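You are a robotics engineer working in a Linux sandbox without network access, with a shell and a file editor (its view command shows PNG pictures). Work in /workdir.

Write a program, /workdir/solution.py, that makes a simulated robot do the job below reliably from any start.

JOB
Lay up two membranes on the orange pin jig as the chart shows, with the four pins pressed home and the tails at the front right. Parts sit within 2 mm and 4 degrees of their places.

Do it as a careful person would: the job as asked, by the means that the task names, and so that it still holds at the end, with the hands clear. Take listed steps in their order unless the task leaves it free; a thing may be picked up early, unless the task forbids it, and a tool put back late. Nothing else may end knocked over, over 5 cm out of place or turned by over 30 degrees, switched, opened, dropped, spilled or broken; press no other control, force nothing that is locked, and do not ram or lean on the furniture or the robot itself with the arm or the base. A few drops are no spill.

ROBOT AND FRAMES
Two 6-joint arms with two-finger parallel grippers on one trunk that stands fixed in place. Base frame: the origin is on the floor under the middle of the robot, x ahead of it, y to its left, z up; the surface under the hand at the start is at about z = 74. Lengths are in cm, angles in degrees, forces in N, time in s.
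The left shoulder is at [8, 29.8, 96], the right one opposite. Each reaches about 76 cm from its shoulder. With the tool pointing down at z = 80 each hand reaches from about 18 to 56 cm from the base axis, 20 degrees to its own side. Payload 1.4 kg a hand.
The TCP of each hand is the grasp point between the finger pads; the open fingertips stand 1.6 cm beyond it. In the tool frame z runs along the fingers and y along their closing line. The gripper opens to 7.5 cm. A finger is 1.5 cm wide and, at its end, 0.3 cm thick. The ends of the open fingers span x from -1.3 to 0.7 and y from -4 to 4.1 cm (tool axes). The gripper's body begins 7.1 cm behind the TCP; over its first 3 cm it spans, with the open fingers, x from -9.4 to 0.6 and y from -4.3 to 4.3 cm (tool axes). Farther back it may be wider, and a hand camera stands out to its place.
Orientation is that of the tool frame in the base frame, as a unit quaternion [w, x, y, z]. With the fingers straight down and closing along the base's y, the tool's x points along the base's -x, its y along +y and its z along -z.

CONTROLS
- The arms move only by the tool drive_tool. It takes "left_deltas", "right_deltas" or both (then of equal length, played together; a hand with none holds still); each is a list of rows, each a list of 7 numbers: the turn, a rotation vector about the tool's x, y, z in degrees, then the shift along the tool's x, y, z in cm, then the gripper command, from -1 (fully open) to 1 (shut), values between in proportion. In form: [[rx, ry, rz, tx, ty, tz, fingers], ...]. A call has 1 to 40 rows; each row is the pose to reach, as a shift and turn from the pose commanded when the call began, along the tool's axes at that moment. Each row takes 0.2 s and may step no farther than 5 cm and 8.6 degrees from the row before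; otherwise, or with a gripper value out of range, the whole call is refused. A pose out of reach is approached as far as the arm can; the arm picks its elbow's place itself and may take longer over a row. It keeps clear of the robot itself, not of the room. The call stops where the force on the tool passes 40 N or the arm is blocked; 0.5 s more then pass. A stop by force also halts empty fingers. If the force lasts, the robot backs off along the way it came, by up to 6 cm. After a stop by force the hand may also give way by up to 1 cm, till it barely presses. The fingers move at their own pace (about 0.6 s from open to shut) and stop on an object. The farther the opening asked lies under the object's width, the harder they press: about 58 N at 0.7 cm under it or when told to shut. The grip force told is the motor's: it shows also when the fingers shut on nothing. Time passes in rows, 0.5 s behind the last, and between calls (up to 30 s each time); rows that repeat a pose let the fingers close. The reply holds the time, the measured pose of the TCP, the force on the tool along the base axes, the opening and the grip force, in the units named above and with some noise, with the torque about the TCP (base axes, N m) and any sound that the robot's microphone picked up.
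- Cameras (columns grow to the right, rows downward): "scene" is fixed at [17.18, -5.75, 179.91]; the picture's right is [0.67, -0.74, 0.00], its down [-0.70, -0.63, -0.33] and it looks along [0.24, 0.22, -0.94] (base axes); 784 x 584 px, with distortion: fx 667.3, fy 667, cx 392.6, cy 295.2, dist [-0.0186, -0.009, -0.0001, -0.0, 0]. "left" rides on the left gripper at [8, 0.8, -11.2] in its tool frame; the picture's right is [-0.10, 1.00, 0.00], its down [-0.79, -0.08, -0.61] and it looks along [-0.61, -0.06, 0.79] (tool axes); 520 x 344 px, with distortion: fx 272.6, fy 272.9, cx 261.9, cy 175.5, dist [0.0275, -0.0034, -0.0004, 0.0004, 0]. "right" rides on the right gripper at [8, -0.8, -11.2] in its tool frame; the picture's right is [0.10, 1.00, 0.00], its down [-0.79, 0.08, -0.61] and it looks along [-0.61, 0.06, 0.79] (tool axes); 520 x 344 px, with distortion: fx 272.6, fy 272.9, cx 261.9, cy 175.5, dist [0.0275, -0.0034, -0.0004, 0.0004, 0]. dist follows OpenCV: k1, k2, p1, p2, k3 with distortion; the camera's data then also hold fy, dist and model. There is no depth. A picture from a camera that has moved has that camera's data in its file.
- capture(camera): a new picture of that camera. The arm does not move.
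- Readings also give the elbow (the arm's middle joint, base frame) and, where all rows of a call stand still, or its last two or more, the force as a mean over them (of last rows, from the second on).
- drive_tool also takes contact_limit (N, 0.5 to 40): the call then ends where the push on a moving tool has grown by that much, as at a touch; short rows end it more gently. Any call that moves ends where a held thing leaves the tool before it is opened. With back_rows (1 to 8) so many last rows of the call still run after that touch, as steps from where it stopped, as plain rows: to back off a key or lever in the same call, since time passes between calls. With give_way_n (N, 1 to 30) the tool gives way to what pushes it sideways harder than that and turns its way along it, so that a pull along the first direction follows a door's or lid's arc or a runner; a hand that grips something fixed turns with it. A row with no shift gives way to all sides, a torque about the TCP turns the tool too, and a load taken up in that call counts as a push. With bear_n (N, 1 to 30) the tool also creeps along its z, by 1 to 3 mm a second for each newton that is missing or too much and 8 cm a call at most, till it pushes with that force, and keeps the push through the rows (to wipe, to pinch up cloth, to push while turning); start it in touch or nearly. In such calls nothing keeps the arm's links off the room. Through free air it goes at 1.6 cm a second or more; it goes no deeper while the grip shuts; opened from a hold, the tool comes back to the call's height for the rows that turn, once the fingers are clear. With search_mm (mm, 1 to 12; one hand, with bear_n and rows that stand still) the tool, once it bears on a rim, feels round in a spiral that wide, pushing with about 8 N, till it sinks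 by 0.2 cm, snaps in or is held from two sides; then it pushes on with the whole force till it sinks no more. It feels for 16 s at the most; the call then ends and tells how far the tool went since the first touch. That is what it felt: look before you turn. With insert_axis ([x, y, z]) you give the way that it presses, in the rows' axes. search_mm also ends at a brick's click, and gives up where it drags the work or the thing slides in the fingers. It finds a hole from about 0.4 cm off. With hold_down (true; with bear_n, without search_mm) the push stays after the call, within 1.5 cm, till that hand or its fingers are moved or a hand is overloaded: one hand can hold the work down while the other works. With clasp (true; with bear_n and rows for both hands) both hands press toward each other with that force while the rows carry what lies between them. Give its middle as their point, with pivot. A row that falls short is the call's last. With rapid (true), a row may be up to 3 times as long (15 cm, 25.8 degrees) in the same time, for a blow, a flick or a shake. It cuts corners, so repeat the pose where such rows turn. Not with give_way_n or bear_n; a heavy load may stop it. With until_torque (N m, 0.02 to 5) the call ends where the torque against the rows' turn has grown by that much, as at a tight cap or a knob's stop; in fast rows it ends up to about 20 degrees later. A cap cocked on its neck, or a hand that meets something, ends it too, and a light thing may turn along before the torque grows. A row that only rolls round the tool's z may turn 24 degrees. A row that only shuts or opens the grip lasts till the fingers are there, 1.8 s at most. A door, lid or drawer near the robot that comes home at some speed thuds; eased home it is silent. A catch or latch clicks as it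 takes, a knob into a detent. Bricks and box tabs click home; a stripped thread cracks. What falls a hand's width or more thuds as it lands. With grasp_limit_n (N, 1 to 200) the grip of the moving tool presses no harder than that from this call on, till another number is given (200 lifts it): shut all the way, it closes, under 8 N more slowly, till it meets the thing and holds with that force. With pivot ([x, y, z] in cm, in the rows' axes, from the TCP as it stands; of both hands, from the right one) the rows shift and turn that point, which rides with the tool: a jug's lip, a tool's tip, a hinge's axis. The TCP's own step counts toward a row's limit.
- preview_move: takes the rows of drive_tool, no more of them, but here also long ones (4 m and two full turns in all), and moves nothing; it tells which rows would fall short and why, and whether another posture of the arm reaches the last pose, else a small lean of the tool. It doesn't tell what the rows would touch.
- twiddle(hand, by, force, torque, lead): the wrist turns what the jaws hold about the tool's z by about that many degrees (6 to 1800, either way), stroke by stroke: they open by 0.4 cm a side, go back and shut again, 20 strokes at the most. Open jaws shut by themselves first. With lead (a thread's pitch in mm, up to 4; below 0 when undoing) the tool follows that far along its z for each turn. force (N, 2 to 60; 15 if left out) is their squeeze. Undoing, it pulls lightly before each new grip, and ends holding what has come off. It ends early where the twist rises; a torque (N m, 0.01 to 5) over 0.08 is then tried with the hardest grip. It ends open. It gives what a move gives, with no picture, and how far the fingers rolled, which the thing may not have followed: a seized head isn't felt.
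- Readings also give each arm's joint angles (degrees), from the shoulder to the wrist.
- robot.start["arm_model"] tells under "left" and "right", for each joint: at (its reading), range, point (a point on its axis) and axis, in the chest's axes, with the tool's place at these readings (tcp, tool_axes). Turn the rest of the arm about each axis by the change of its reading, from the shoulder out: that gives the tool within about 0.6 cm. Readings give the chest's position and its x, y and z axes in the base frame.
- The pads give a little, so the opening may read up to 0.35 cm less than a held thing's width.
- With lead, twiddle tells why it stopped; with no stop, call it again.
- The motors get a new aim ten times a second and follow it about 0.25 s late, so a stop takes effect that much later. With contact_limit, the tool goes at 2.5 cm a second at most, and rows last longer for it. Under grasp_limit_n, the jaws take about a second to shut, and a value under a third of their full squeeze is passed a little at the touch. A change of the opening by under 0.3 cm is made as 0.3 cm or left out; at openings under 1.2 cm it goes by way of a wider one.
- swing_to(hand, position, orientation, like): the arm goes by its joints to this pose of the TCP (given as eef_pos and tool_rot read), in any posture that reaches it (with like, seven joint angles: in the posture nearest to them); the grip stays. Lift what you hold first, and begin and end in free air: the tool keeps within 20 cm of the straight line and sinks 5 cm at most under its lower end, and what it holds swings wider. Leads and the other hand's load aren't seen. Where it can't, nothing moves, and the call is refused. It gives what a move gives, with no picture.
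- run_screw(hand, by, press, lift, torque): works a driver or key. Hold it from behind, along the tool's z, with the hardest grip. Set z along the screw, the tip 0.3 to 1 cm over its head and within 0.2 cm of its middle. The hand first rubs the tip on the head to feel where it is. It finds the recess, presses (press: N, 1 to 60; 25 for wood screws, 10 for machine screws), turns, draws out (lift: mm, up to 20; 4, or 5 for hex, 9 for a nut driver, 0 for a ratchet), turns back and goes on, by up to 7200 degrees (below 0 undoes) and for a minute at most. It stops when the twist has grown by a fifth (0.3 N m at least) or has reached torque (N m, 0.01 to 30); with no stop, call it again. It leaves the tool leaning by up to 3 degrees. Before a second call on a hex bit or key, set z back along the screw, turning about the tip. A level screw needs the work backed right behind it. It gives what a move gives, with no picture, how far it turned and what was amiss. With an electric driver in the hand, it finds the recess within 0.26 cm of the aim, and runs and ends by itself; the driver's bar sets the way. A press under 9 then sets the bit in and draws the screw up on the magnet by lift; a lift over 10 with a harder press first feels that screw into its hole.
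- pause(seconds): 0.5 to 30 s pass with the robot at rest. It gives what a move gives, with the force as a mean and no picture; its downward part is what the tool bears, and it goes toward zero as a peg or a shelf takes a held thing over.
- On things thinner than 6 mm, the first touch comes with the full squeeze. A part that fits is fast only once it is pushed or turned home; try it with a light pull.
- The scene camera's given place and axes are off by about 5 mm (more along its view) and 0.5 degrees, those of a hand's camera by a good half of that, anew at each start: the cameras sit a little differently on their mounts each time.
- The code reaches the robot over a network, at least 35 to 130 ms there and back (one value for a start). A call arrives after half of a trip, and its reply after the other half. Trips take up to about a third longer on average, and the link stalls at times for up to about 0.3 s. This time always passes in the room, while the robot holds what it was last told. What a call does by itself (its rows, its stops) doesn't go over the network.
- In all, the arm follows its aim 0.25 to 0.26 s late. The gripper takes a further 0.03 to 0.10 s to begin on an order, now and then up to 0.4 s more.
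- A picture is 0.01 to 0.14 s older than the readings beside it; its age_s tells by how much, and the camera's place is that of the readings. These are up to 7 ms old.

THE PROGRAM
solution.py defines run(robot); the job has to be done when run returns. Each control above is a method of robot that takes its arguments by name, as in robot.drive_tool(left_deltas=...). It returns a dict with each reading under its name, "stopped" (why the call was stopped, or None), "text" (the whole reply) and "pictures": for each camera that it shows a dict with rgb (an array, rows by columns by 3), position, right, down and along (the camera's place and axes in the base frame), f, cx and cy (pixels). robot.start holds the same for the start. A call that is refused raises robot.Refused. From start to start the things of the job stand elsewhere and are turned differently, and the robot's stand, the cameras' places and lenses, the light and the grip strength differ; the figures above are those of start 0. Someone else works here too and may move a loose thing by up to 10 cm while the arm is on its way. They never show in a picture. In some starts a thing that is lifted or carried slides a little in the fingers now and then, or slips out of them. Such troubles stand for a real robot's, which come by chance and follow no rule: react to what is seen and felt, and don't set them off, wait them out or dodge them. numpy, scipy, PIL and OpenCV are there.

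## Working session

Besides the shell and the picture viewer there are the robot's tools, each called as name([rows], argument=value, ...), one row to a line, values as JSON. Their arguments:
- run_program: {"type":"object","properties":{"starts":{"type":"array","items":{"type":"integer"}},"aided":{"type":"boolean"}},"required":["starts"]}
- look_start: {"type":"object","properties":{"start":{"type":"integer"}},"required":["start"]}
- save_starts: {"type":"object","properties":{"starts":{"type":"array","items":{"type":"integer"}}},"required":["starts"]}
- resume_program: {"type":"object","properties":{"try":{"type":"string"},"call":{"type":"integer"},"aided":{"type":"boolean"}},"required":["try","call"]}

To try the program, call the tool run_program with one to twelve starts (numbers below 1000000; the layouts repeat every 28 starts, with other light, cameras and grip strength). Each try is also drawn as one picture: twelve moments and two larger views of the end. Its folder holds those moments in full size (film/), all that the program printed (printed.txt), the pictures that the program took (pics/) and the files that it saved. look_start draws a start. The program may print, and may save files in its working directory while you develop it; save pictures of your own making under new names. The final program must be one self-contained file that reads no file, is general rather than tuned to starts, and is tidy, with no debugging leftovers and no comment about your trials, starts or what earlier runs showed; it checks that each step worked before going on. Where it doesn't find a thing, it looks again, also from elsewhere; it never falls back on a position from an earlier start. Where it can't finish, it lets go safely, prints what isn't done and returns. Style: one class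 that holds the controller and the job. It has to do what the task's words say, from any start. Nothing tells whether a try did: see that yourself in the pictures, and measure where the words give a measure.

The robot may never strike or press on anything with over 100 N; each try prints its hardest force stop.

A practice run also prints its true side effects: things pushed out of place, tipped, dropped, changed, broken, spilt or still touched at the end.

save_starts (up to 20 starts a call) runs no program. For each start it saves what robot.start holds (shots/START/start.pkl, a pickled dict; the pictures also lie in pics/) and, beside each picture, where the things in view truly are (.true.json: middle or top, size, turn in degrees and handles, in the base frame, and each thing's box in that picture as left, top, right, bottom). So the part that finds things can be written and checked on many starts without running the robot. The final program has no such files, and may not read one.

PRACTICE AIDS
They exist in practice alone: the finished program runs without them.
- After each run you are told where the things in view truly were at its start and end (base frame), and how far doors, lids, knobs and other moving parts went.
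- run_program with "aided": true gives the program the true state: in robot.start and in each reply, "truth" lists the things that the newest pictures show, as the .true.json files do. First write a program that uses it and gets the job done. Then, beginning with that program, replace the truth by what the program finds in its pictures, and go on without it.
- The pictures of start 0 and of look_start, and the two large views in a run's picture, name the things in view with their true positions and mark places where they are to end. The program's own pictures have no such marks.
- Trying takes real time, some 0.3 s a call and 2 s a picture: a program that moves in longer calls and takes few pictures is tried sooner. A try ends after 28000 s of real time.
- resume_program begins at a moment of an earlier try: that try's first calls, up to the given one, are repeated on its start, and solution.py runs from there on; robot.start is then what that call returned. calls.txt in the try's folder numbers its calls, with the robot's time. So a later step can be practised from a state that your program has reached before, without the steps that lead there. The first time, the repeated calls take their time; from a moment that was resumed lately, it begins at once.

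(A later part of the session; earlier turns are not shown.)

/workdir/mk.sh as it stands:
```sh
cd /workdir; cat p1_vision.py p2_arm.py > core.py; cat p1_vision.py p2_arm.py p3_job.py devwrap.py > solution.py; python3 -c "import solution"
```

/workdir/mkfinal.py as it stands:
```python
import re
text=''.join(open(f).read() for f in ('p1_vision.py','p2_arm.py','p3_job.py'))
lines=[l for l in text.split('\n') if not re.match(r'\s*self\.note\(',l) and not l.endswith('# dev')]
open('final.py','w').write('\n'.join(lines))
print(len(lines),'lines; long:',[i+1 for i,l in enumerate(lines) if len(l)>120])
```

```bash
cd /workdir && awk '$1>=44' runs/072_start1052/out.txt | grep -v "measure left\|measure right" | cut -c1-200 | head -60
```

```text
45 pin [0.22 0.06 3.14] [-0.17  0.01 -0.99] 0.65
47 hangs ('0.74', np.int64(34), array([-0.09,  3.48,  0.95])) [-0.21  0.14  2.19]
55 examine fallen [-0.14 -0.13] [20.25  8.24 74.  ] 85
55 pin plan 1 block left 10 1.7 0.8
61 approached 2 0.02 0.09 [ 0.34  0.18 -0.06] False [-0.1, 0.2, 2.4]
63 pin [0.23 0.01 3.05] [-0.16 -0.01 -0.99] 0.65
65 hangs ('0.99', np.int64(72), array([-0.02, -0.03,  0.06])) [ 0.04 -0.22  2.22]
74 over bush [0. 0.] [-0.08  0.    0.17]
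76 pecked [-0.01 -0.   -0.25] [3.7, -2.4, 2.9]
78 pressed True [-0.01 -0.01 -0.98]
80 pin plan 2 block left 10 5.1 0.8
87 approached 2 0.11 0.13 [-0.23  0.29  0.43] False [-0.1, 0.4, 2.6]
89 pin [ 0.33 -0.01  3.1 ] [-0.17 -0.   -0.99] 0.65
91 hangs ('1.00', np.int64(64), array([ 0.  , -0.04,  0.08])) [0.06 0.02 2.35]
98 over bush [0. 0.] [0.03 0.02 0.42]
100 pecked [ 0.01 -0.01 -0.24] [-3.1, 1.1, 4.5]
102 pressed True [ 0.01 -0.01 -1.  ]
104 pin plan 3 block left 0 -5.1 1.3
111 approached 2 -0.06 0.03 [-0.98 -0.73 -0.32] False [-1.0, 0.7, 2.7]
113 pin [ 0.02 -0.08  2.98] [-0.02  0.02 -1.  ] 0.65
115 hangs ('0.99', np.int64(91), array([0.02, 0.  , 0.08])) [ 0.04 -0.03  2.29]
122 over bush [0. 0.] [-0.07 -0.06  0.5 ]
124 pecked [-0.03 -0.01 -0.21] [-2.2, 2.1, 5.0]
126 pressed True [-0.03 -0.02 -0.95]
Not done: green films to lay: 2; white films to lay: 2; clear films to lay: 2
cpu 25
```

View /workdir/runs/072_start1052/film.png

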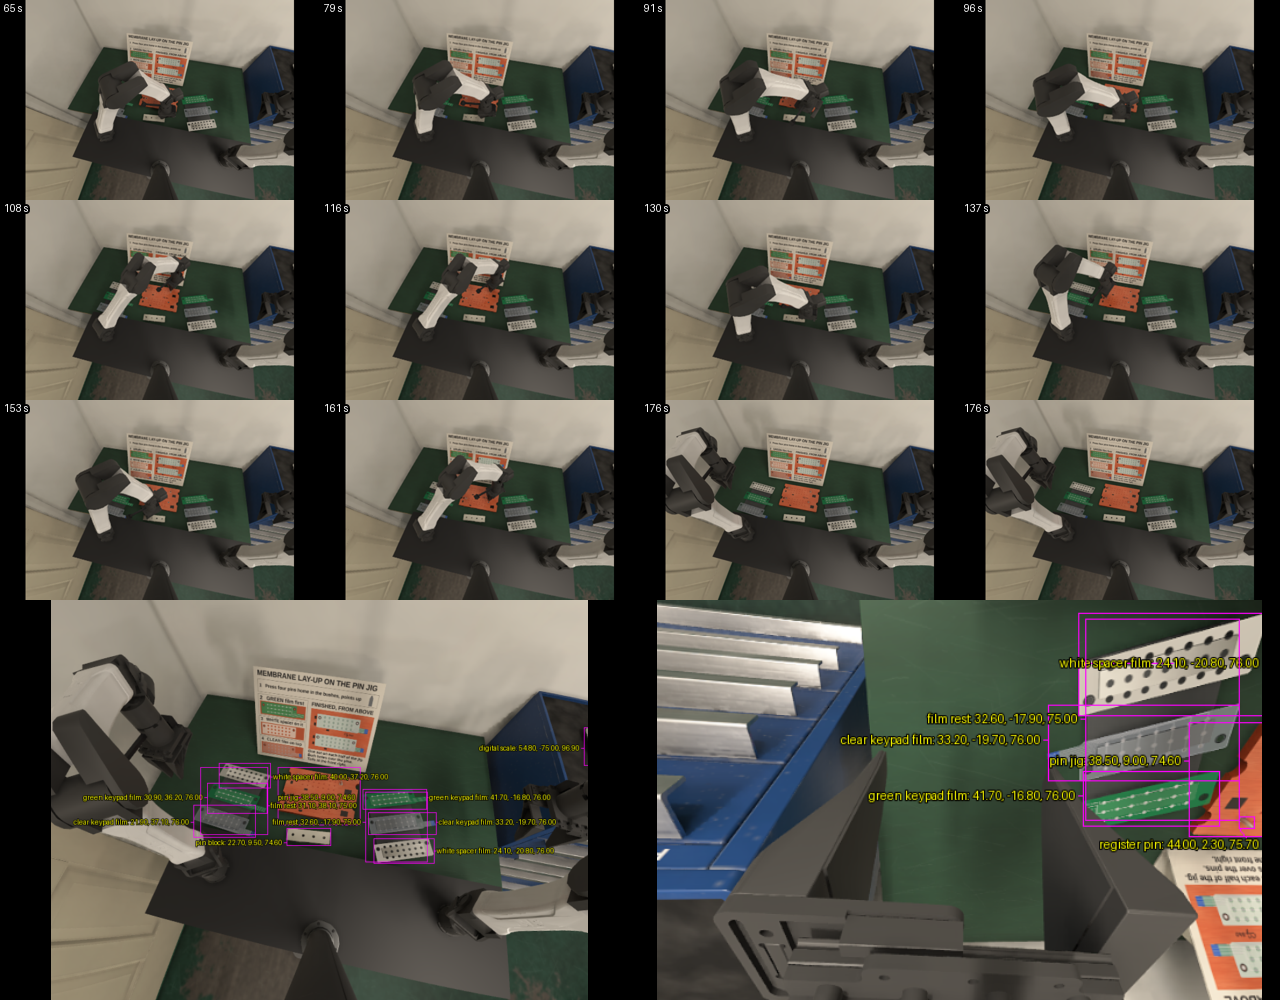

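```bash
cd /workdir && sh mk.sh && mkdir -p old13 && cp p1_vision.py p2_arm.py p3_job.py old13/ && python3 mkfinal.py
```

```text
1881 lines; long: []
```

run_program(starts=[188,189,190,191,192,193,194,195,196,197,198,199], aided=true)

```text
start 188: the program ran to its end; ended at 415 s after 292 calls; force stops 0; side effects: none; picture: runs/073_start188/film.png
truly, at the start (base frame, cm): pin jig middle [46.9, 6.0, 74.6], turned -76.0 degrees; clear keypad film middle [35.6, 36.1, 76.0], turned -100.0 degrees; green keypad film middle [44.5, 34.6, 76.0], turned -100.0 degrees; white spacer film middle [53.7, 34.9, 76.0], turned -100.0 degrees; white spacer film middle [35.6, -26.2, 76.0], turned -76.0 degrees; clear keypad film middle [44.8, -25.9, 76.0], turned -76.0 degrees; green keypad film middle [53.5, -23.7, 76.0], turned -76.0 degrees; register pin middle [30.1, 16.9, 75.7], turned -104.0 degrees; register pin middle [29.2, 13.6, 75.7], turned -104.0 degrees; register pin middle [28.4, 10.3, 75.7], turned -104.0 degrees; register pin middle [27.6, 7.0, 75.7], turned -104.0 degrees; film rest middle [44.4, -24.0, 75.0], turned -76.0 degrees; pin block middle [28.8, 11.9, 74.6], turned -104.0 degrees; film rest middle [44.8, 36.4, 75.0], turned -100.0 degrees
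truly, at the end (base frame, cm): pin jig middle [47.0, 5.9, 74.6], turned -76.0 degrees; clear keypad film middle [51.3, 6.3, 75.4], turned -76.0 degrees; green keypad film middle [51.3, 6.2, 75.2], turned -76.0 degrees; white spacer film middle [50.8, 8.1, 75.3], turned -76.0 degrees; white spacer film middle [42.6, 6.1, 75.3], turned -76.0 degrees; clear keypad film middle [43.0, 4.3, 75.4], turned -76.0 degrees; green keypad film middle [43.1, 4.3, 75.2], turned -76.0 degrees; register pin middle [50.1, 16.1, 75.7], turned -92.0 degrees; register pin middle [53.9, 0.7, 75.7], turned -81.0 degrees; register pin middle [42.0, 14.1, 75.7], turned -86.0 degrees; register pin middle [45.7, -1.3, 75.7], turned -80.0 degrees; film rest middle [44.8, 36.4, 75.0], turned -100.0 degrees; door lever middle [3.9, 72.2, 102.1], turned to -0.0 degrees (shut 0.0, open 40.0); film rest middle [44.4, -24.0, 75.0], turned -76.0 degrees
truly, parts that move: door lever turns from 0 (shut) to 40 (open) degrees: -0 at the start, -0 to -0 on the way, -0 at the end

start 189: the program ran to its end; ended at 449 s after 361 calls; force stops 0; side effects: none; picture: runs/073_start189/film.png
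truly, at the start (base frame, cm): pin jig middle [53.5, 19.0, 74.6], turned -90.0 degrees; clear keypad film middle [44.0, 47.8, 76.0], turned -73.0 degrees; green keypad film middle [52.6, 50.4, 76.0], turned -73.0 degrees; white spacer film middle [60.7, 54.8, 76.0], turned -73.0 degrees; white spacer film middle [48.7, -11.5, 76.0], turned -94.0 degrees; clear keypad film middle [57.5, -14.1, 76.0], turned -94.0 degrees; green keypad film middle [66.5, -14.8, 76.0], turned -94.0 degrees; register pin middle [38.1, 15.4, 75.7], turned -86.0 degrees; register pin middle [38.3, 12.0, 75.7], turned -86.0 degrees; register pin middle [38.5, 8.6, 75.7], turned -86.0 degrees; register pin middle [38.8, 5.2, 75.7], turned -86.0 degrees; pin block middle [38.4, 10.3, 74.6], turned -86.0 degrees; film rest middle [52.0, 52.2, 75.0], turned -73.0 degrees
truly, at the end (base frame, cm): pin jig middle [51.4, 15.4, 74.6], turned -86.0 degrees; clear keypad film middle [55.7, 15.0, 75.4], turned -86.0 degrees; green keypad film middle [55.7, 15.0, 75.2], turned -86.0 degrees; white spacer film middle [47.1, 16.3, 75.3], turned -86.0 degrees; white spacer film middle [55.6, 16.9, 75.3], turned -86.0 degrees; clear keypad film middle [47.3, 14.4, 75.4], turned -86.0 degrees; green keypad film middle [47.3, 14.4, 75.2], turned -86.0 degrees; register pin middle [56.3, 24.9, 75.7], turned -89.0 degrees; register pin middle [57.4, 9.1, 75.7], turned -102.0 degrees; register pin middle [47.9, 24.3, 75.7], turned -81.0 degrees; register pin middle [49.0, 8.5, 75.7], turned -113.0 degrees; film rest middle [48.2, 50.2, 75.0], turned -74.0 degrees; pin block middle [38.4, 10.6, 74.6], turned -86.0 degrees; door lever middle [13.9, 87.2, 102.1], turned to -0.0 degrees (shut 0.0, open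 40.0)
truly, parts that move: door lever turns from 0 (shut) to 40 (open) degrees: -0 at the start, -0 to -0 on the way, -0 at the end

start 190: the program ran to its end; ended at 513 s after 353 calls; force stops 0; side effects: none; picture: runs/073_start190/film.png
truly, at the start (base frame, cm): pin jig middle [48.5, 4.0, 74.6], turned -90.0 degrees; clear keypad film middle [41.3, 36.0, 76.0], turned -114.0 degrees; green keypad film middle [49.5, 32.3, 76.0], turned -114.0 degrees; white spacer film middle [58.5, 30.4, 76.0], turned -114.0 degrees; white spacer film middle [40.1, -22.3, 76.0], turned -121.0 degrees; clear keypad film middle [46.8, -28.5, 76.0], turned -121.0 degrees; green keypad film middle [54.6, -33.1, 76.0], turned -121.0 degrees; register pin middle [31.6, 5.0, 75.7], turned -73.0 degrees; register pin middle [32.6, 1.7, 75.7], turned -73.0 degrees; register pin middle [33.7, -1.5, 75.7], turned -73.0 degrees; register pin middle [34.7, -4.8, 75.7], turned -73.0 degrees; pin block middle [33.1, 0.1, 74.6], turned -73.0 degrees; film rest middle [47.8, -26.8, 75.0], turned -121.0 degrees; film rest middle [50.3, 34.1, 75.0], turned -114.0 degrees; lay-up chart middle [75.4, -2.3, 87.3], turned -95.0 degrees
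truly, at the end (base frame, cm): pin jig middle [46.0, 1.2, 74.6], turned -90.0 degrees; clear keypad film middle [50.2, 0.5, 75.4], turned -90.0 degrees; green keypad film middle [50.2, 0.5, 75.2], turned -90.0 degrees; white spacer film middle [41.8, 2.4, 75.3], turned -90.0 degrees; white spacer film middle [50.2, 2.4, 75.3], turned -90.0 degrees; clear keypad film middle [41.8, 0.5, 75.4], turned -90.0 degrees; green keypad film middle [41.7, 0.5, 75.2], turned -90.0 degrees; register pin middle [51.5, 10.3, 75.7], turned -104.0 degrees; register pin middle [43.0, 10.3, 75.7], turned -106.0 degrees; register pin middle [43.1, -5.5, 75.7], turned -58.0 degrees; register pin middle [51.5, -5.5, 75.7], turned -73.0 degrees; door lever middle [8.9, 72.2, 102.1], turned to -0.0 degrees (shut 0.0, open 40.0); film rest middle [47.8, -26.8, 75.0], turned -121.0 degrees; film rest middle [50.4, 34.0, 75.0], turned -114.0 degrees
truly, parts that move: door lever turns from 0 (shut) to 40 (open) degrees: -0 at the start, -0 to -0 on the way, -0 at the end

start 191: the program ran to its end; ended at 534 s after 395 calls; force stops 0; side effects: none; picture: runs/073_start191/film.png
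truly, at the start (base frame, cm): pin jig middle [48.5, 19.0, 74.6], turned -90.0 degrees; clear keypad film middle [37.9, 52.0, 76.0], turned -106.0 degrees; green keypad film middle [46.6, 49.5, 76.0], turned -106.0 degrees; white spacer film middle [55.7, 48.8, 76.0], turned -106.0 degrees; white spacer film middle [37.1, -12.6, 76.0], turned -74.0 degrees; clear keypad film middle [46.3, -12.0, 76.0], turned -74.0 degrees; green keypad film middle [54.9, -9.5, 76.0], turned -74.0 degrees; register pin middle [35.3, 16.6, 75.7], turned -98.0 degrees; register pin middle [34.8, 13.2, 75.7], turned -98.0 degrees; register pin middle [34.3, 9.9, 75.7], turned -98.0 degrees; register pin middle [33.9, 6.5, 75.7], turned -98.0 degrees; pin block middle [34.6, 11.6, 74.6], turned -98.0 degrees; film rest middle [47.1, 51.3, 75.0], turned -106.0 degrees; film rest middle [45.8, -10.1, 75.0], turned -74.0 degrees; digital scale middle [64.8, -65.0, 96.9], turned -90.0 degrees
truly, at the end (base frame, cm): pin jig middle [45.0, 19.2, 74.6], turned -84.0 degrees; clear keypad film middle [49.3, 18.9, 75.4], turned -84.0 degrees; green keypad film middle [49.2, 18.9, 75.2], turned -84.0 degrees; white spacer film middle [40.8, 19.9, 75.3], turned -84.0 degrees; white spacer film middle [49.1, 20.8, 75.3], turned -84.0 degrees; clear keypad film middle [40.9, 18.0, 75.4], turned -84.0 degrees; green keypad film middle [40.9, 18.0, 75.2], turned -84.0 degrees; register pin middle [49.6, 28.8, 75.7], turned -84.0 degrees; register pin middle [51.2, 13.1, 75.7], turned -95.0 degrees; register pin middle [41.2, 27.9, 75.7], turned -89.0 degrees; register pin middle [42.8, 12.2, 75.7], turned -105.0 degrees; film rest middle [47.1, 51.3, 75.0], turned -106.0 degrees; pin block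 middle [33.9, 11.5, 74.6], turned -93.0 degrees

start 192: the program ran to its end; ended at 358 s after 280 calls; force stops 0; side effects: none; picture: runs/073_start192/film.png
truly, at the start (base frame, cm): pin jig middle [45.8, 7.0, 74.6], turned -90.0 degrees; clear keypad film middle [31.0, 33.7, 76.0], turned -88.0 degrees; green keypad film middle [40.0, 34.0, 76.0], turned -88.0 degrees; white spacer film middle [49.0, 36.2, 76.0], turned -88.0 degrees; white spacer film middle [37.3, -19.0, 76.0], turned -114.0 degrees; clear keypad film middle [44.7, -24.5, 76.0], turned -114.0 degrees; green keypad film middle [52.9, -28.2, 76.0], turned -114.0 degrees; register pin middle [30.8, 8.1, 75.7], turned -85.0 degrees; register pin middle [31.1, 4.7, 75.7], turned -85.0 degrees; register pin middle [31.4, 1.4, 75.7], turned -85.0 degrees; register pin middle [31.6, -2.0, 75.7], turned -85.0 degrees; film rest middle [45.5, -22.7, 75.0], turned -114.0 degrees; pin block middle [31.2, 3.0, 74.6], turned -85.0 degrees; film rest middle [40.0, 35.9, 75.0], turned -88.0 degrees; lay-up chart middle [68.8, 13.6, 87.3], turned -83.0 degrees
truly, at the end (base frame, cm): pin jig middle [45.8, 6.9, 74.6], turned -90.0 degrees; clear keypad film middle [50.0, 6.3, 75.4], turned -90.0 degrees; green keypad film middle [50.0, 6.2, 75.2], turned -90.0 degrees; white spacer film middle [50.1, 8.1, 75.3], turned -90.0 degrees; white spacer film middle [41.6, 8.2, 75.3], turned -90.0 degrees; clear keypad film middle [41.6, 6.2, 75.4], turned -90.0 degrees; green keypad film middle [41.6, 6.3, 75.2], turned -90.0 degrees; register pin middle [51.3, 16.0, 75.7], turned -105.0 degrees; register pin middle [51.3, 0.2, 75.7], turned -72.0 degrees; register pin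 middle [42.9, 0.2, 75.7], turned -134.0 degrees; register pin middle [43.0, 16.0, 75.7], turned -114.0 degrees; film rest middle [40.0, 35.9, 75.0], turned -88.0 degrees; film rest middle [45.5, -22.7, 75.0], turned -114.0 degrees; door lever middle [3.9, 77.2, 102.1], turned to -0.0 degrees (shut 0.0, open 40.0)
truly, parts that move: door lever turns from 0 (shut) to 40 (open) degrees: -0 at the start, -0 to -0 on the way, -0 at the end

start 193: the program ran to its end; ended at 820 s after 632 calls; force stops 0; side effects: none; picture: runs/073_start193/film.png
truly, at the start (base frame, cm): pin jig middle [47.1, 5.0, 74.6], turned 92.0 degrees; clear keypad film middle [34.7, 33.6, 76.0], turned -89.0 degrees; green keypad film middle [43.7, 33.7, 76.0], turned -89.0 degrees; white spacer film middle [52.7, 35.7, 76.0], turned -89.0 degrees; white spacer film middle [35.6, -22.4, 76.0], turned -82.0 degrees; clear keypad film middle [44.8, -23.0, 76.0], turned -82.0 degrees; green keypad film middle [53.7, -21.7, 76.0], turned -82.0 degrees; register pin middle [34.0, 9.5, 75.5], turned -38.0 degrees; register pin middle [33.2, 0.4, 75.7], turned -86.0 degrees; register pin middle [33.4, -3.0, 75.7], turned -86.0 degrees; register pin middle [33.7, -6.4, 75.7], turned -86.0 degrees; pin block middle [33.3, -1.3, 74.6], turned -86.0 degrees; film rest middle [43.7, 35.6, 75.0], turned -89.0 degrees; film rest middle [44.6, -21.1, 75.0], turned -82.0 degrees
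truly, at the end (base frame, cm): pin jig middle [46.1, 4.6, 74.6], turned -88.0 degrees; clear keypad film middle [50.3, 4.1, 75.4], turned -87.0 degrees; green keypad film middle [50.3, 4.0, 75.2], turned -88.0 degrees; white spacer film middle [50.2, 6.0, 75.3], turned -88.0 degrees; white spacer film middle [41.8, 5.6, 75.3], turned -88.0 degrees; clear keypad film middle [42.0, 3.7, 75.4], turned -88.0 degrees; green keypad film middle [41.9, 3.7, 75.2], turned -88.0 degrees; register pin middle [43.5, -2.2, 75.7], turned 155.0 degrees; register pin middle [51.9, -1.9, 75.7], turned 70.0 degrees; register pin middle [42.8, 13.5, 75.7], turned 109.0 degrees; register pin middle [51.2, 13.9, 75.7], turned 119.0 degrees; door lever middle [8.9, 72.2, 102.1], turned to -0.0 degrees (shut 0.0, open 40.0); film rest middle [43.7, 35.6, 75.0], turned -89.0 degrees; film rest middle [44.6, -21.1, 75.0], turned -82.0 degrees
truly, parts that move: door lever turns from 0 (shut) to 40 (open) degrees: -0 at the start, -0 to -0 on the way, -0 at the end

start 194: the program ran to its end; ended at 370 s after 278 calls; force stops 0; side effects: none; picture: runs/073_start194/film.png
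truly, at the start (base frame, cm): pin jig middle [38.5, 9.0, 74.6], turned -90.0 degrees; clear keypad film middle [31.5, 35.2, 76.0], turned -74.0 degrees; green keypad film middle [40.2, 37.7, 76.0], turned -74.0 degrees; white spacer film middle [48.3, 41.9, 76.0], turned -74.0 degrees; white spacer film middle [32.8, -20.6, 76.0], turned -96.0 degrees; clear keypad film middle [41.6, -23.3, 76.0], turned -96.0 degrees; green keypad film middle [50.6, -24.2, 76.0], turned -96.0 degrees; register pin middle [23.5, 9.7, 75.7], turned -88.0 degrees; register pin middle [23.6, 6.3, 75.7], turned -88.0 degrees; register pin middle [23.7, 2.9, 75.7], turned -88.0 degrees; register pin middle [23.8, -0.5, 75.7], turned -88.0 degrees; pin block middle [23.6, 4.6, 74.6], turned -88.0 degrees; film rest middle [41.8, -21.5, 75.0], turned -96.0 degrees; film rest middle [39.7, 39.5, 75.0], turned -74.0 degrees; lay-up chart middle [66.5, 10.0, 87.3], turned -91.0 degrees
truly, at the end (base frame, cm): pin jig middle [38.5, 9.0, 74.6], turned -90.0 degrees; clear keypad film middle [42.7, 8.3, 75.4], turned -90.0 degrees; green keypad film middle [42.8, 8.3, 75.2], turned -90.0 degrees; white spacer film middle [42.8, 10.2, 75.3], turned -90.0 degrees; white spacer film middle [34.3, 10.2, 75.3], turned -90.0 degrees; clear keypad film middle [34.3, 8.3, 75.4], turned -90.0 degrees; green keypad film middle [34.4, 8.3, 75.2], turned -90.0 degrees; register pin middle [35.6, 18.1, 75.7], turned -32.0 degrees; register pin middle [35.6, 2.3, 75.7], turned -51.0 degrees; register pin middle [44.0, 18.1, 75.7], turned -33.0 degrees; register pin middle [44.0, 2.3, 75.7], turned -51.0 degrees; film rest middle [39.7, 39.5, 75.0], turned -74.0 degrees; film rest middle [41.8,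 -21.5, 75.0], turned -96.0 degrees; door lever middle [-1.1, 77.2, 102.1], turned to -0.0 degrees (shut 0.0, open 40.0); digital scale middle [54.8, -75.0, 96.9], turned -90.0 degrees
truly, parts that move: door lever turns from 0 (shut) to 40 (open) degrees: -0 at the start, -0 to -0 on the way, -0 at the end

start 195: the program ran to its end; ended at 378 s after 297 calls; force stops 0; side effects: none; picture: runs/073_start195/film.png
truly, at the start (base frame, cm): pin jig middle [48.5, 14.0, 74.6], turned -90.0 degrees; clear keypad film middle [38.8, 47.9, 76.0], turned -126.0 degrees; green keypad film middle [46.1, 42.5, 76.0], turned -126.0 degrees; white spacer film middle [54.4, 38.7, 76.0], turned -126.0 degrees; white spacer film middle [41.2, -18.4, 76.0], turned -81.0 degrees; clear keypad film middle [50.4, -18.9, 76.0], turned -81.0 degrees; green keypad film middle [59.3, -17.5, 76.0], turned -81.0 degrees; register pin middle [34.8, 12.1, 75.7], turned -107.0 degrees; register pin middle [33.8, 8.8, 75.7], turned -107.0 degrees; register pin middle [32.8, 5.6, 75.7], turned -107.0 degrees; register pin middle [31.8, 2.3, 75.7], turned -107.0 degrees; pin block middle [33.3, 7.2, 74.6], turned -107.0 degrees; film rest middle [47.2, 44.1, 75.0], turned -126.0 degrees; film rest middle [50.1, -17.0, 75.0], turned -81.0 degrees; lay-up chart middle [74.2, 17.2, 87.3], turned -89.0 degrees
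truly, at the end (base frame, cm): pin jig middle [48.5, 14.0, 74.6], turned -90.0 degrees; clear keypad film middle [52.7, 13.3, 75.4], turned -90.0 degrees; green keypad film middle [52.7, 13.3, 75.2], turned -90.0 degrees; white spacer film middle [52.7, 15.2, 75.3], turned -90.0 degrees; white spacer film middle [44.3, 15.2, 75.3], turned -90.0 degrees; clear keypad film middle [44.3, 13.3, 75.4], turned -90.0 degrees; green keypad film middle [44.3, 13.3, 75.2], turned -90.0 degrees; register pin middle [54.0, 23.1, 75.7], turned -99.0 degrees; register pin middle [54.0, 7.3, 75.7], turned -109.0 degrees; register pin middle [45.6, 23.1, 75.7], turned -88.0 degrees; register pin middle [45.6, 7.3, 75.7], turned -118.0 degrees; film rest middle [47.2, 44.1, 75.0], turned -126.0 degrees; film rest middle [48.1, -17.6, 75.0], turned -81.0 degrees
truly, parts that move: door lever turns from 0 (shut) to 40 (open) degrees: -0 at the start, -0 to -0 on the way, -0 at the end

start 196: the program ran to its end; ended at 414 s after 347 calls; force stops 0; side effects: none; picture: runs/073_start196/film.png
truly, at the start (base frame, cm): pin jig middle [48.5, 19.0, 74.6], turned -90.0 degrees; clear keypad film middle [38.9, 49.0, 76.0], turned -115.0 degrees; green keypad film middle [47.1, 45.2, 76.0], turned -115.0 degrees; white spacer film middle [56.0, 43.1, 76.0], turned -115.0 degrees; white spacer film middle [39.4, -14.5, 76.0], turned -80.0 degrees; clear keypad film middle [48.6, -14.8, 76.0], turned -80.0 degrees; green keypad film middle [57.5, -13.2, 76.0], turned -80.0 degrees; register pin middle [31.4, 26.9, 75.7], turned -90.0 degrees; register pin middle [31.4, 23.5, 75.7], turned -90.0 degrees; register pin middle [31.4, 20.1, 75.7],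 turned -90.0 degrees; register pin middle [31.4, 16.7, 75.7], turned -90.0 degrees; pin block middle [31.4, 21.8, 74.6], turned -90.0 degrees; film rest middle [47.9, 46.9, 75.0], turned -115.0 degrees; film rest middle [48.3, -12.9, 75.0], turned -80.0 degrees; lay-up chart middle [73.8, 24.9, 87.3], turned -90.0 degrees
truly, at the end (base frame, cm): pin jig middle [44.9, 16.4, 74.6], turned -89.0 degrees; clear keypad film middle [49.1, 15.7, 75.4], turned -89.0 degrees; green keypad film middle [49.1, 15.8, 75.2], turned -89.0 degrees; white spacer film middle [49.0, 17.6, 75.3], turned -88.0 degrees; white spacer film middle [40.7, 17.5, 75.3], turned -88.0 degrees; clear keypad film middle [40.7, 15.6, 75.4], turned -88.0 degrees; green keypad film middle [40.8, 15.6, 75.2], turned -88.0 degrees; register pin middle [50.1, 25.6, 75.7], turned -80.0 degrees; register pin middle [50.5, 9.8, 75.7], turned -109.0 degrees; register pin middle [41.8, 25.4, 75.7], turned -83.0 degrees; register pin middle [42.2, 9.6, 75.7], turned -101.0 degrees; film rest middle [47.9, 46.9, 75.0], turned -115.0 degrees; pin block middle [31.5, 21.8, 74.6], turned -90.0 degrees; digital scale tare button middle [56.2, -70.5, 97.9], slid to -0.0 (shut 0.0, open 0.2); digital scale middle [64.8, -65.0, 96.9], turned -90.0 degrees
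truly, parts that move: digital scale tare button slides from 0 (shut) to 2 (open) mm: -0 at the start, -0 to -0 on the way, -0 at the end

start 197: the program ran to its end; ended at 569 s after 358 calls; force stops 0; side effects: none; picture: runs/073_start197/film.png
truly, at the start (base frame, cm): pin jig middle [53.5, -1.0, 74.6], turned -90.0 degrees; clear keypad film middle [38.1, 28.1, 76.0], turned -82.0 degrees; green keypad film middle [47.0, 29.4, 76.0], turned -82.0 degrees; white spacer film middle [55.7, 32.5, 76.0], turned -82.0 degrees; white spacer film middle [41.7, -27.5, 76.0], turned -99.0 degrees; clear keypad film middle [50.3, -30.9, 76.0], turned -99.0 degrees; green keypad film middle [59.1, -32.4, 76.0], turned -99.0 degrees; register pin middle [37.2, 6.4, 75.7], turned -95.0 degrees; register pin middle [37.0, 3.0, 75.7], turned -95.0 degrees; register pin middle [36.7, -0.4, 75.7], turned -95.0 degrees; register pin middle [36.4, -3.8, 75.7], turned -95.0 degrees; pin block middle [36.8, 1.3, 74.6], turned -95.0 degrees; film rest middle [46.8, 31.3, 75.0], turned -82.0 degrees; film rest middle [50.6, -29.0, 75.0], turned -99.0 degrees
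truly, at the end (base frame, cm): pin jig middle [54.1, -2.4, 74.6], turned -90.0 degrees; clear keypad film middle [58.4, -3.2, 75.4], turned -90.0 degrees; green keypad film middle [49.9, -3.2, 75.2], turned -90.0 degrees; white spacer film middle [50.0, -1.3, 75.3], turned -90.0 degrees; white spacer film middle [58.3, -1.3, 75.3], turned -90.0 degrees; clear keypad film middle [49.9, -3.2, 75.4], turned -90.0 degrees; green keypad film middle [58.3, -3.1, 75.2], turned -90.0 degrees; register pin middle [59.6, 6.7, 75.7], turned -108.0 degrees; register pin middle [51.2, 6.6, 75.7], turned -103.0 degrees; register pin middle [51.2, -9.2, 75.7], turned -74.0 degrees; register pin middle [59.6, -9.1, 75.7], turned -69.0 degrees; film rest middle [46.8, 31.3, 75.0], turned -82.0 degrees; film rest middle [48.1, -29.0, 75.0], turned -100.0 degrees
truly, parts that move: door turns from 0 (shut) to 100 (open) degrees: 0 at the start, 0 to 0 on the way, 0 at the end

start 198: the program ran to its end; ended at 868 s after 611 calls; force stops 0; side effects: none; picture: runs/073_start198/film.png
truly, at the start (base frame, cm): pin jig middle [52.9, 2.2, 74.6], turned 103.0 degrees; clear keypad film middle [37.5, 29.6, 76.0], turned -83.0 degrees; green keypad film middle [46.4, 30.6, 76.0], turned -83.0 degrees; white spacer film middle [55.2, 33.6, 76.0], turned -83.0 degrees; white spacer film middle [33.4, -27.0, 76.0], turned -83.0 degrees; clear keypad film middle [42.6, -27.8, 76.0], turned -83.0 degrees; green keypad film middle [51.5, -26.7, 76.0], turned -83.0 degrees; register pin middle [32.2, 10.4, 75.7], turned -82.0 degrees; register pin middle [32.7, 7.1, 75.7], turned -82.0 degrees; register pin middle [33.2, 3.7, 75.7], turned -82.0 degrees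; register pin middle [36.8, -9.1, 75.5], turned -173.0 degrees; pin block middle [32.9, 5.4, 74.6], turned -82.0 degrees; film rest middle [42.3, -25.9, 75.0], turned -83.0 degrees; film rest middle [46.2, 32.5, 75.0], turned -83.0 degrees
truly, at the end (base frame, cm): pin jig middle [49.5, 2.2, 74.6], turned -88.0 degrees; clear keypad film middle [53.7, 1.6, 75.4], turned -88.0 degrees; green keypad film middle [53.7, 1.6, 75.2], turned -88.0 degrees; white spacer film middle [53.7, 3.5, 75.3], turned -88.0 degrees; white spacer film middle [45.3, 3.3, 75.3], turned -88.0 degrees; clear keypad film middle [45.3, 1.4, 75.4], turned -89.0 degrees; green keypad film middle [45.3, 1.4, 75.2], turned -89.0 degrees; register pin middle [46.4, 11.2, 75.7], turned 95.0 degrees; register pin middle [55.2, -4.3, 75.7], turned 53.0 degrees; register pin middle [54.8, 11.5, 75.7], turned 107.0 degrees; register pin middle [46.8, -4.6, 75.7], turned 19.0 degrees; film rest middle [46.3, 32.5, 75.0], turned -83.0 degrees; film rest middle [42.3, -25.9, 75.0], turned -83.0 degrees

start 199: the program ran to its end; ended at 331 s after 267 calls; force stops 0; side effects: none; picture: runs/073_start199/film.png
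truly, at the start (base frame, cm): pin jig middle [43.5, 9.0, 74.6], turned -90.0 degrees; clear keypad film middle [29.4, 36.8, 76.0], turned -89.0 degrees; green keypad film middle [38.4, 36.9, 76.0], turned -89.0 degrees; white spacer film middle [47.4, 39.0, 76.0], turned -89.0 degrees; white spacer film middle [36.1, -18.6, 76.0], turned -103.0 degrees; clear keypad film middle [44.4, -22.5, 76.0], turned -103.0 degrees; green keypad film middle [53.2, -24.6, 76.0], turned -103.0 degrees; register pin middle [29.2, 17.0, 75.7], turned -87.0 degrees; register pin middle [29.3, 13.6, 75.7], turned -87.0 degrees; register pin middle [29.5, 10.2, 75.7], turned -87.0 degrees; register pin middle [29.7, 6.8, 75.7], turned -87.0 degrees; pin block middle [29.4, 11.9, 74.6], turned -87.0 degrees; film rest middle [44.9, -20.7, 75.0], turned -103.0 degrees; film rest middle [38.4, 38.8, 75.0], turned -89.0 degrees
truly, at the end (base frame, cm): pin jig middle [43.5, 9.0, 74.6], turned -90.0 degrees; clear keypad film middle [47.7, 8.3, 75.4], turned -90.0 degrees; green keypad film middle [47.7, 8.3, 75.2], turned -90.0 degrees; white spacer film middle [47.7, 10.1, 75.3], turned -90.0 degrees; white spacer film middle [39.3, 10.2, 75.3], turned -90.0 degrees; clear keypad film middle [39.3, 8.2, 75.4], turned -90.0 degrees; green keypad film middle [39.3, 8.3, 75.2], turned -90.0 degrees; register pin middle [40.6, 2.3, 75.7], turned -78.0 degrees; register pin middle [49.0, 18.1, 75.7], turned -66.0 degrees; register pin middle [49.0, 2.3, 75.7], turned -78.0 degrees; register pin middle [40.6, 18.1, 75.7], turned -65.0 degrees; film rest middle [38.4, 38.8, 75.0], turned -89.0 degrees; film rest middle [44.9, -20.7, 75.0], turned -103.0 degrees; pin block middle [29.3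, 11.9, 74.6], turned -87.0 degrees; door lever middle [3.9, 77.2, 102.1], turned to -0.0 degrees (shut 0.0, open 40.0)
truly, parts that move: door lever turns from 0 (shut) to 40 (open) degrees: -0 at the start, -0 to -0 on the way, -0 at the end
```

```bash
cd /workdir && python3 chk.py 73; grep -h hangs runs/073*/out.txt | cut -c1-120 | sort -t"'" -k2 | head -12; grep -h hangs runs/073*/out.txt | wc -l; grep -h hangs runs/073*/out.txt | python3 -c "
import sys,re
v=[float(re.findall(r'array\(\[(.*?)\]',l)[0].split(',')[2]) for l in sys.stdin if 'array' in l]; print(max(v),min(v),len(v))"
```

```text
073_start188 290 cpu 124 pecks 5 plans 6 
073_start189 359 cpu 74 pecks 6 plans 6 150:ease-rest 165:ease-rest 179:ease-jig 263:ease-rest 275:ease-rest
073_start190 351 cpu 140 pecks 5 plans 8 179:slipped-green 260:slide 260:slide 260:slide 260:ease-jig 298:slide 302:mf
073_start191 393 cpu 135 pecks 4 plans 9 238:notlaid 240:notlaid 242:notlaid 248:notlaid 250:notlaid 252:notlaid 256:mf 260:notlaid 262:notlaid 264:notlaid 266:slide
073_start192 278 cpu 68 pecks 4 plans 6 
073_start193 630 cpu 99 pecks 8 plans 6 43:empty 137:examine-pin
073_start194 276 cpu 72 pecks 7 plans 6 
073_start195 295 cpu 73 pecks 6 plans 6 146:ease-rest
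073_start196 345 cpu 69 pecks 8 plans 6 153:ease-rest 166:ease-jig
073_start197 356 cpu 170 pecks 7 plans 8 172:ease-rest 183:ease-jig 232:mf 234:mf 324:slipped-clear 327:slide 327:slide 327:slide
073_start198 609 cpu 143 pecks 17 plans 6 27:empty 128:examine-pin 193:nosnap
073_start199 265 cpu 57 pecks 4 plans 6 137:mf
28 hangs ('0.91', np.int64(117), array([-0.09,  0.05,  0.15])) [ 0.04 -0.06  2.21]
18 hangs ('0.94', np.int64(106), array([-0.07, -0.01,  0.13])) [-0.02 -0.    2.35]
47 hangs ('0.94', np.int64(119), array([-0.11, -0.04,  0.1 ])) [-0.21  0.08  2.24]
18 hangs ('0.94', np.int64(120), array([-0.  ,  0.04,  0.09])) [0.04 0.02 2.33]
48 hangs ('0.95', np.int64(121), array([ 0.01, -0.01,  0.1 ])) [-0.   -0.01  2.3 ]
46 hangs ('0.95', np.int64(121), array([ 0.07, -0.  ,  0.06])) [0.03 0.05 2.4 ]
28 hangs ('0.95', np.int64(121), array([-0.02,  0.03,  0.1 ])) [0.05 0.01 2.48]
59 hangs ('0.95', np.int64(121), array([-0.05, -0.  ,  0.13])) [-0.   -0.01  2.23]
63 hangs ('0.95', np.int64(122), array([ 0.03, -0.06,  0.04])) [-0.12 -0.12  2.35]
54 hangs ('0.96', np.int64(118), array([ 0.03, -0.  , -0.01])) [-0.05  0.04  2.4 ]
46 hangs ('0.96', np.int64(123), array([0.06, 0.06, 0.06])) [0.01 0.   2.56]
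26 hangs ('0.97', np.int64(117), array([0.01, 0.09, 0.13])) [ 0.07 -0.    2.38]
46
0.15 -0.01 46
```

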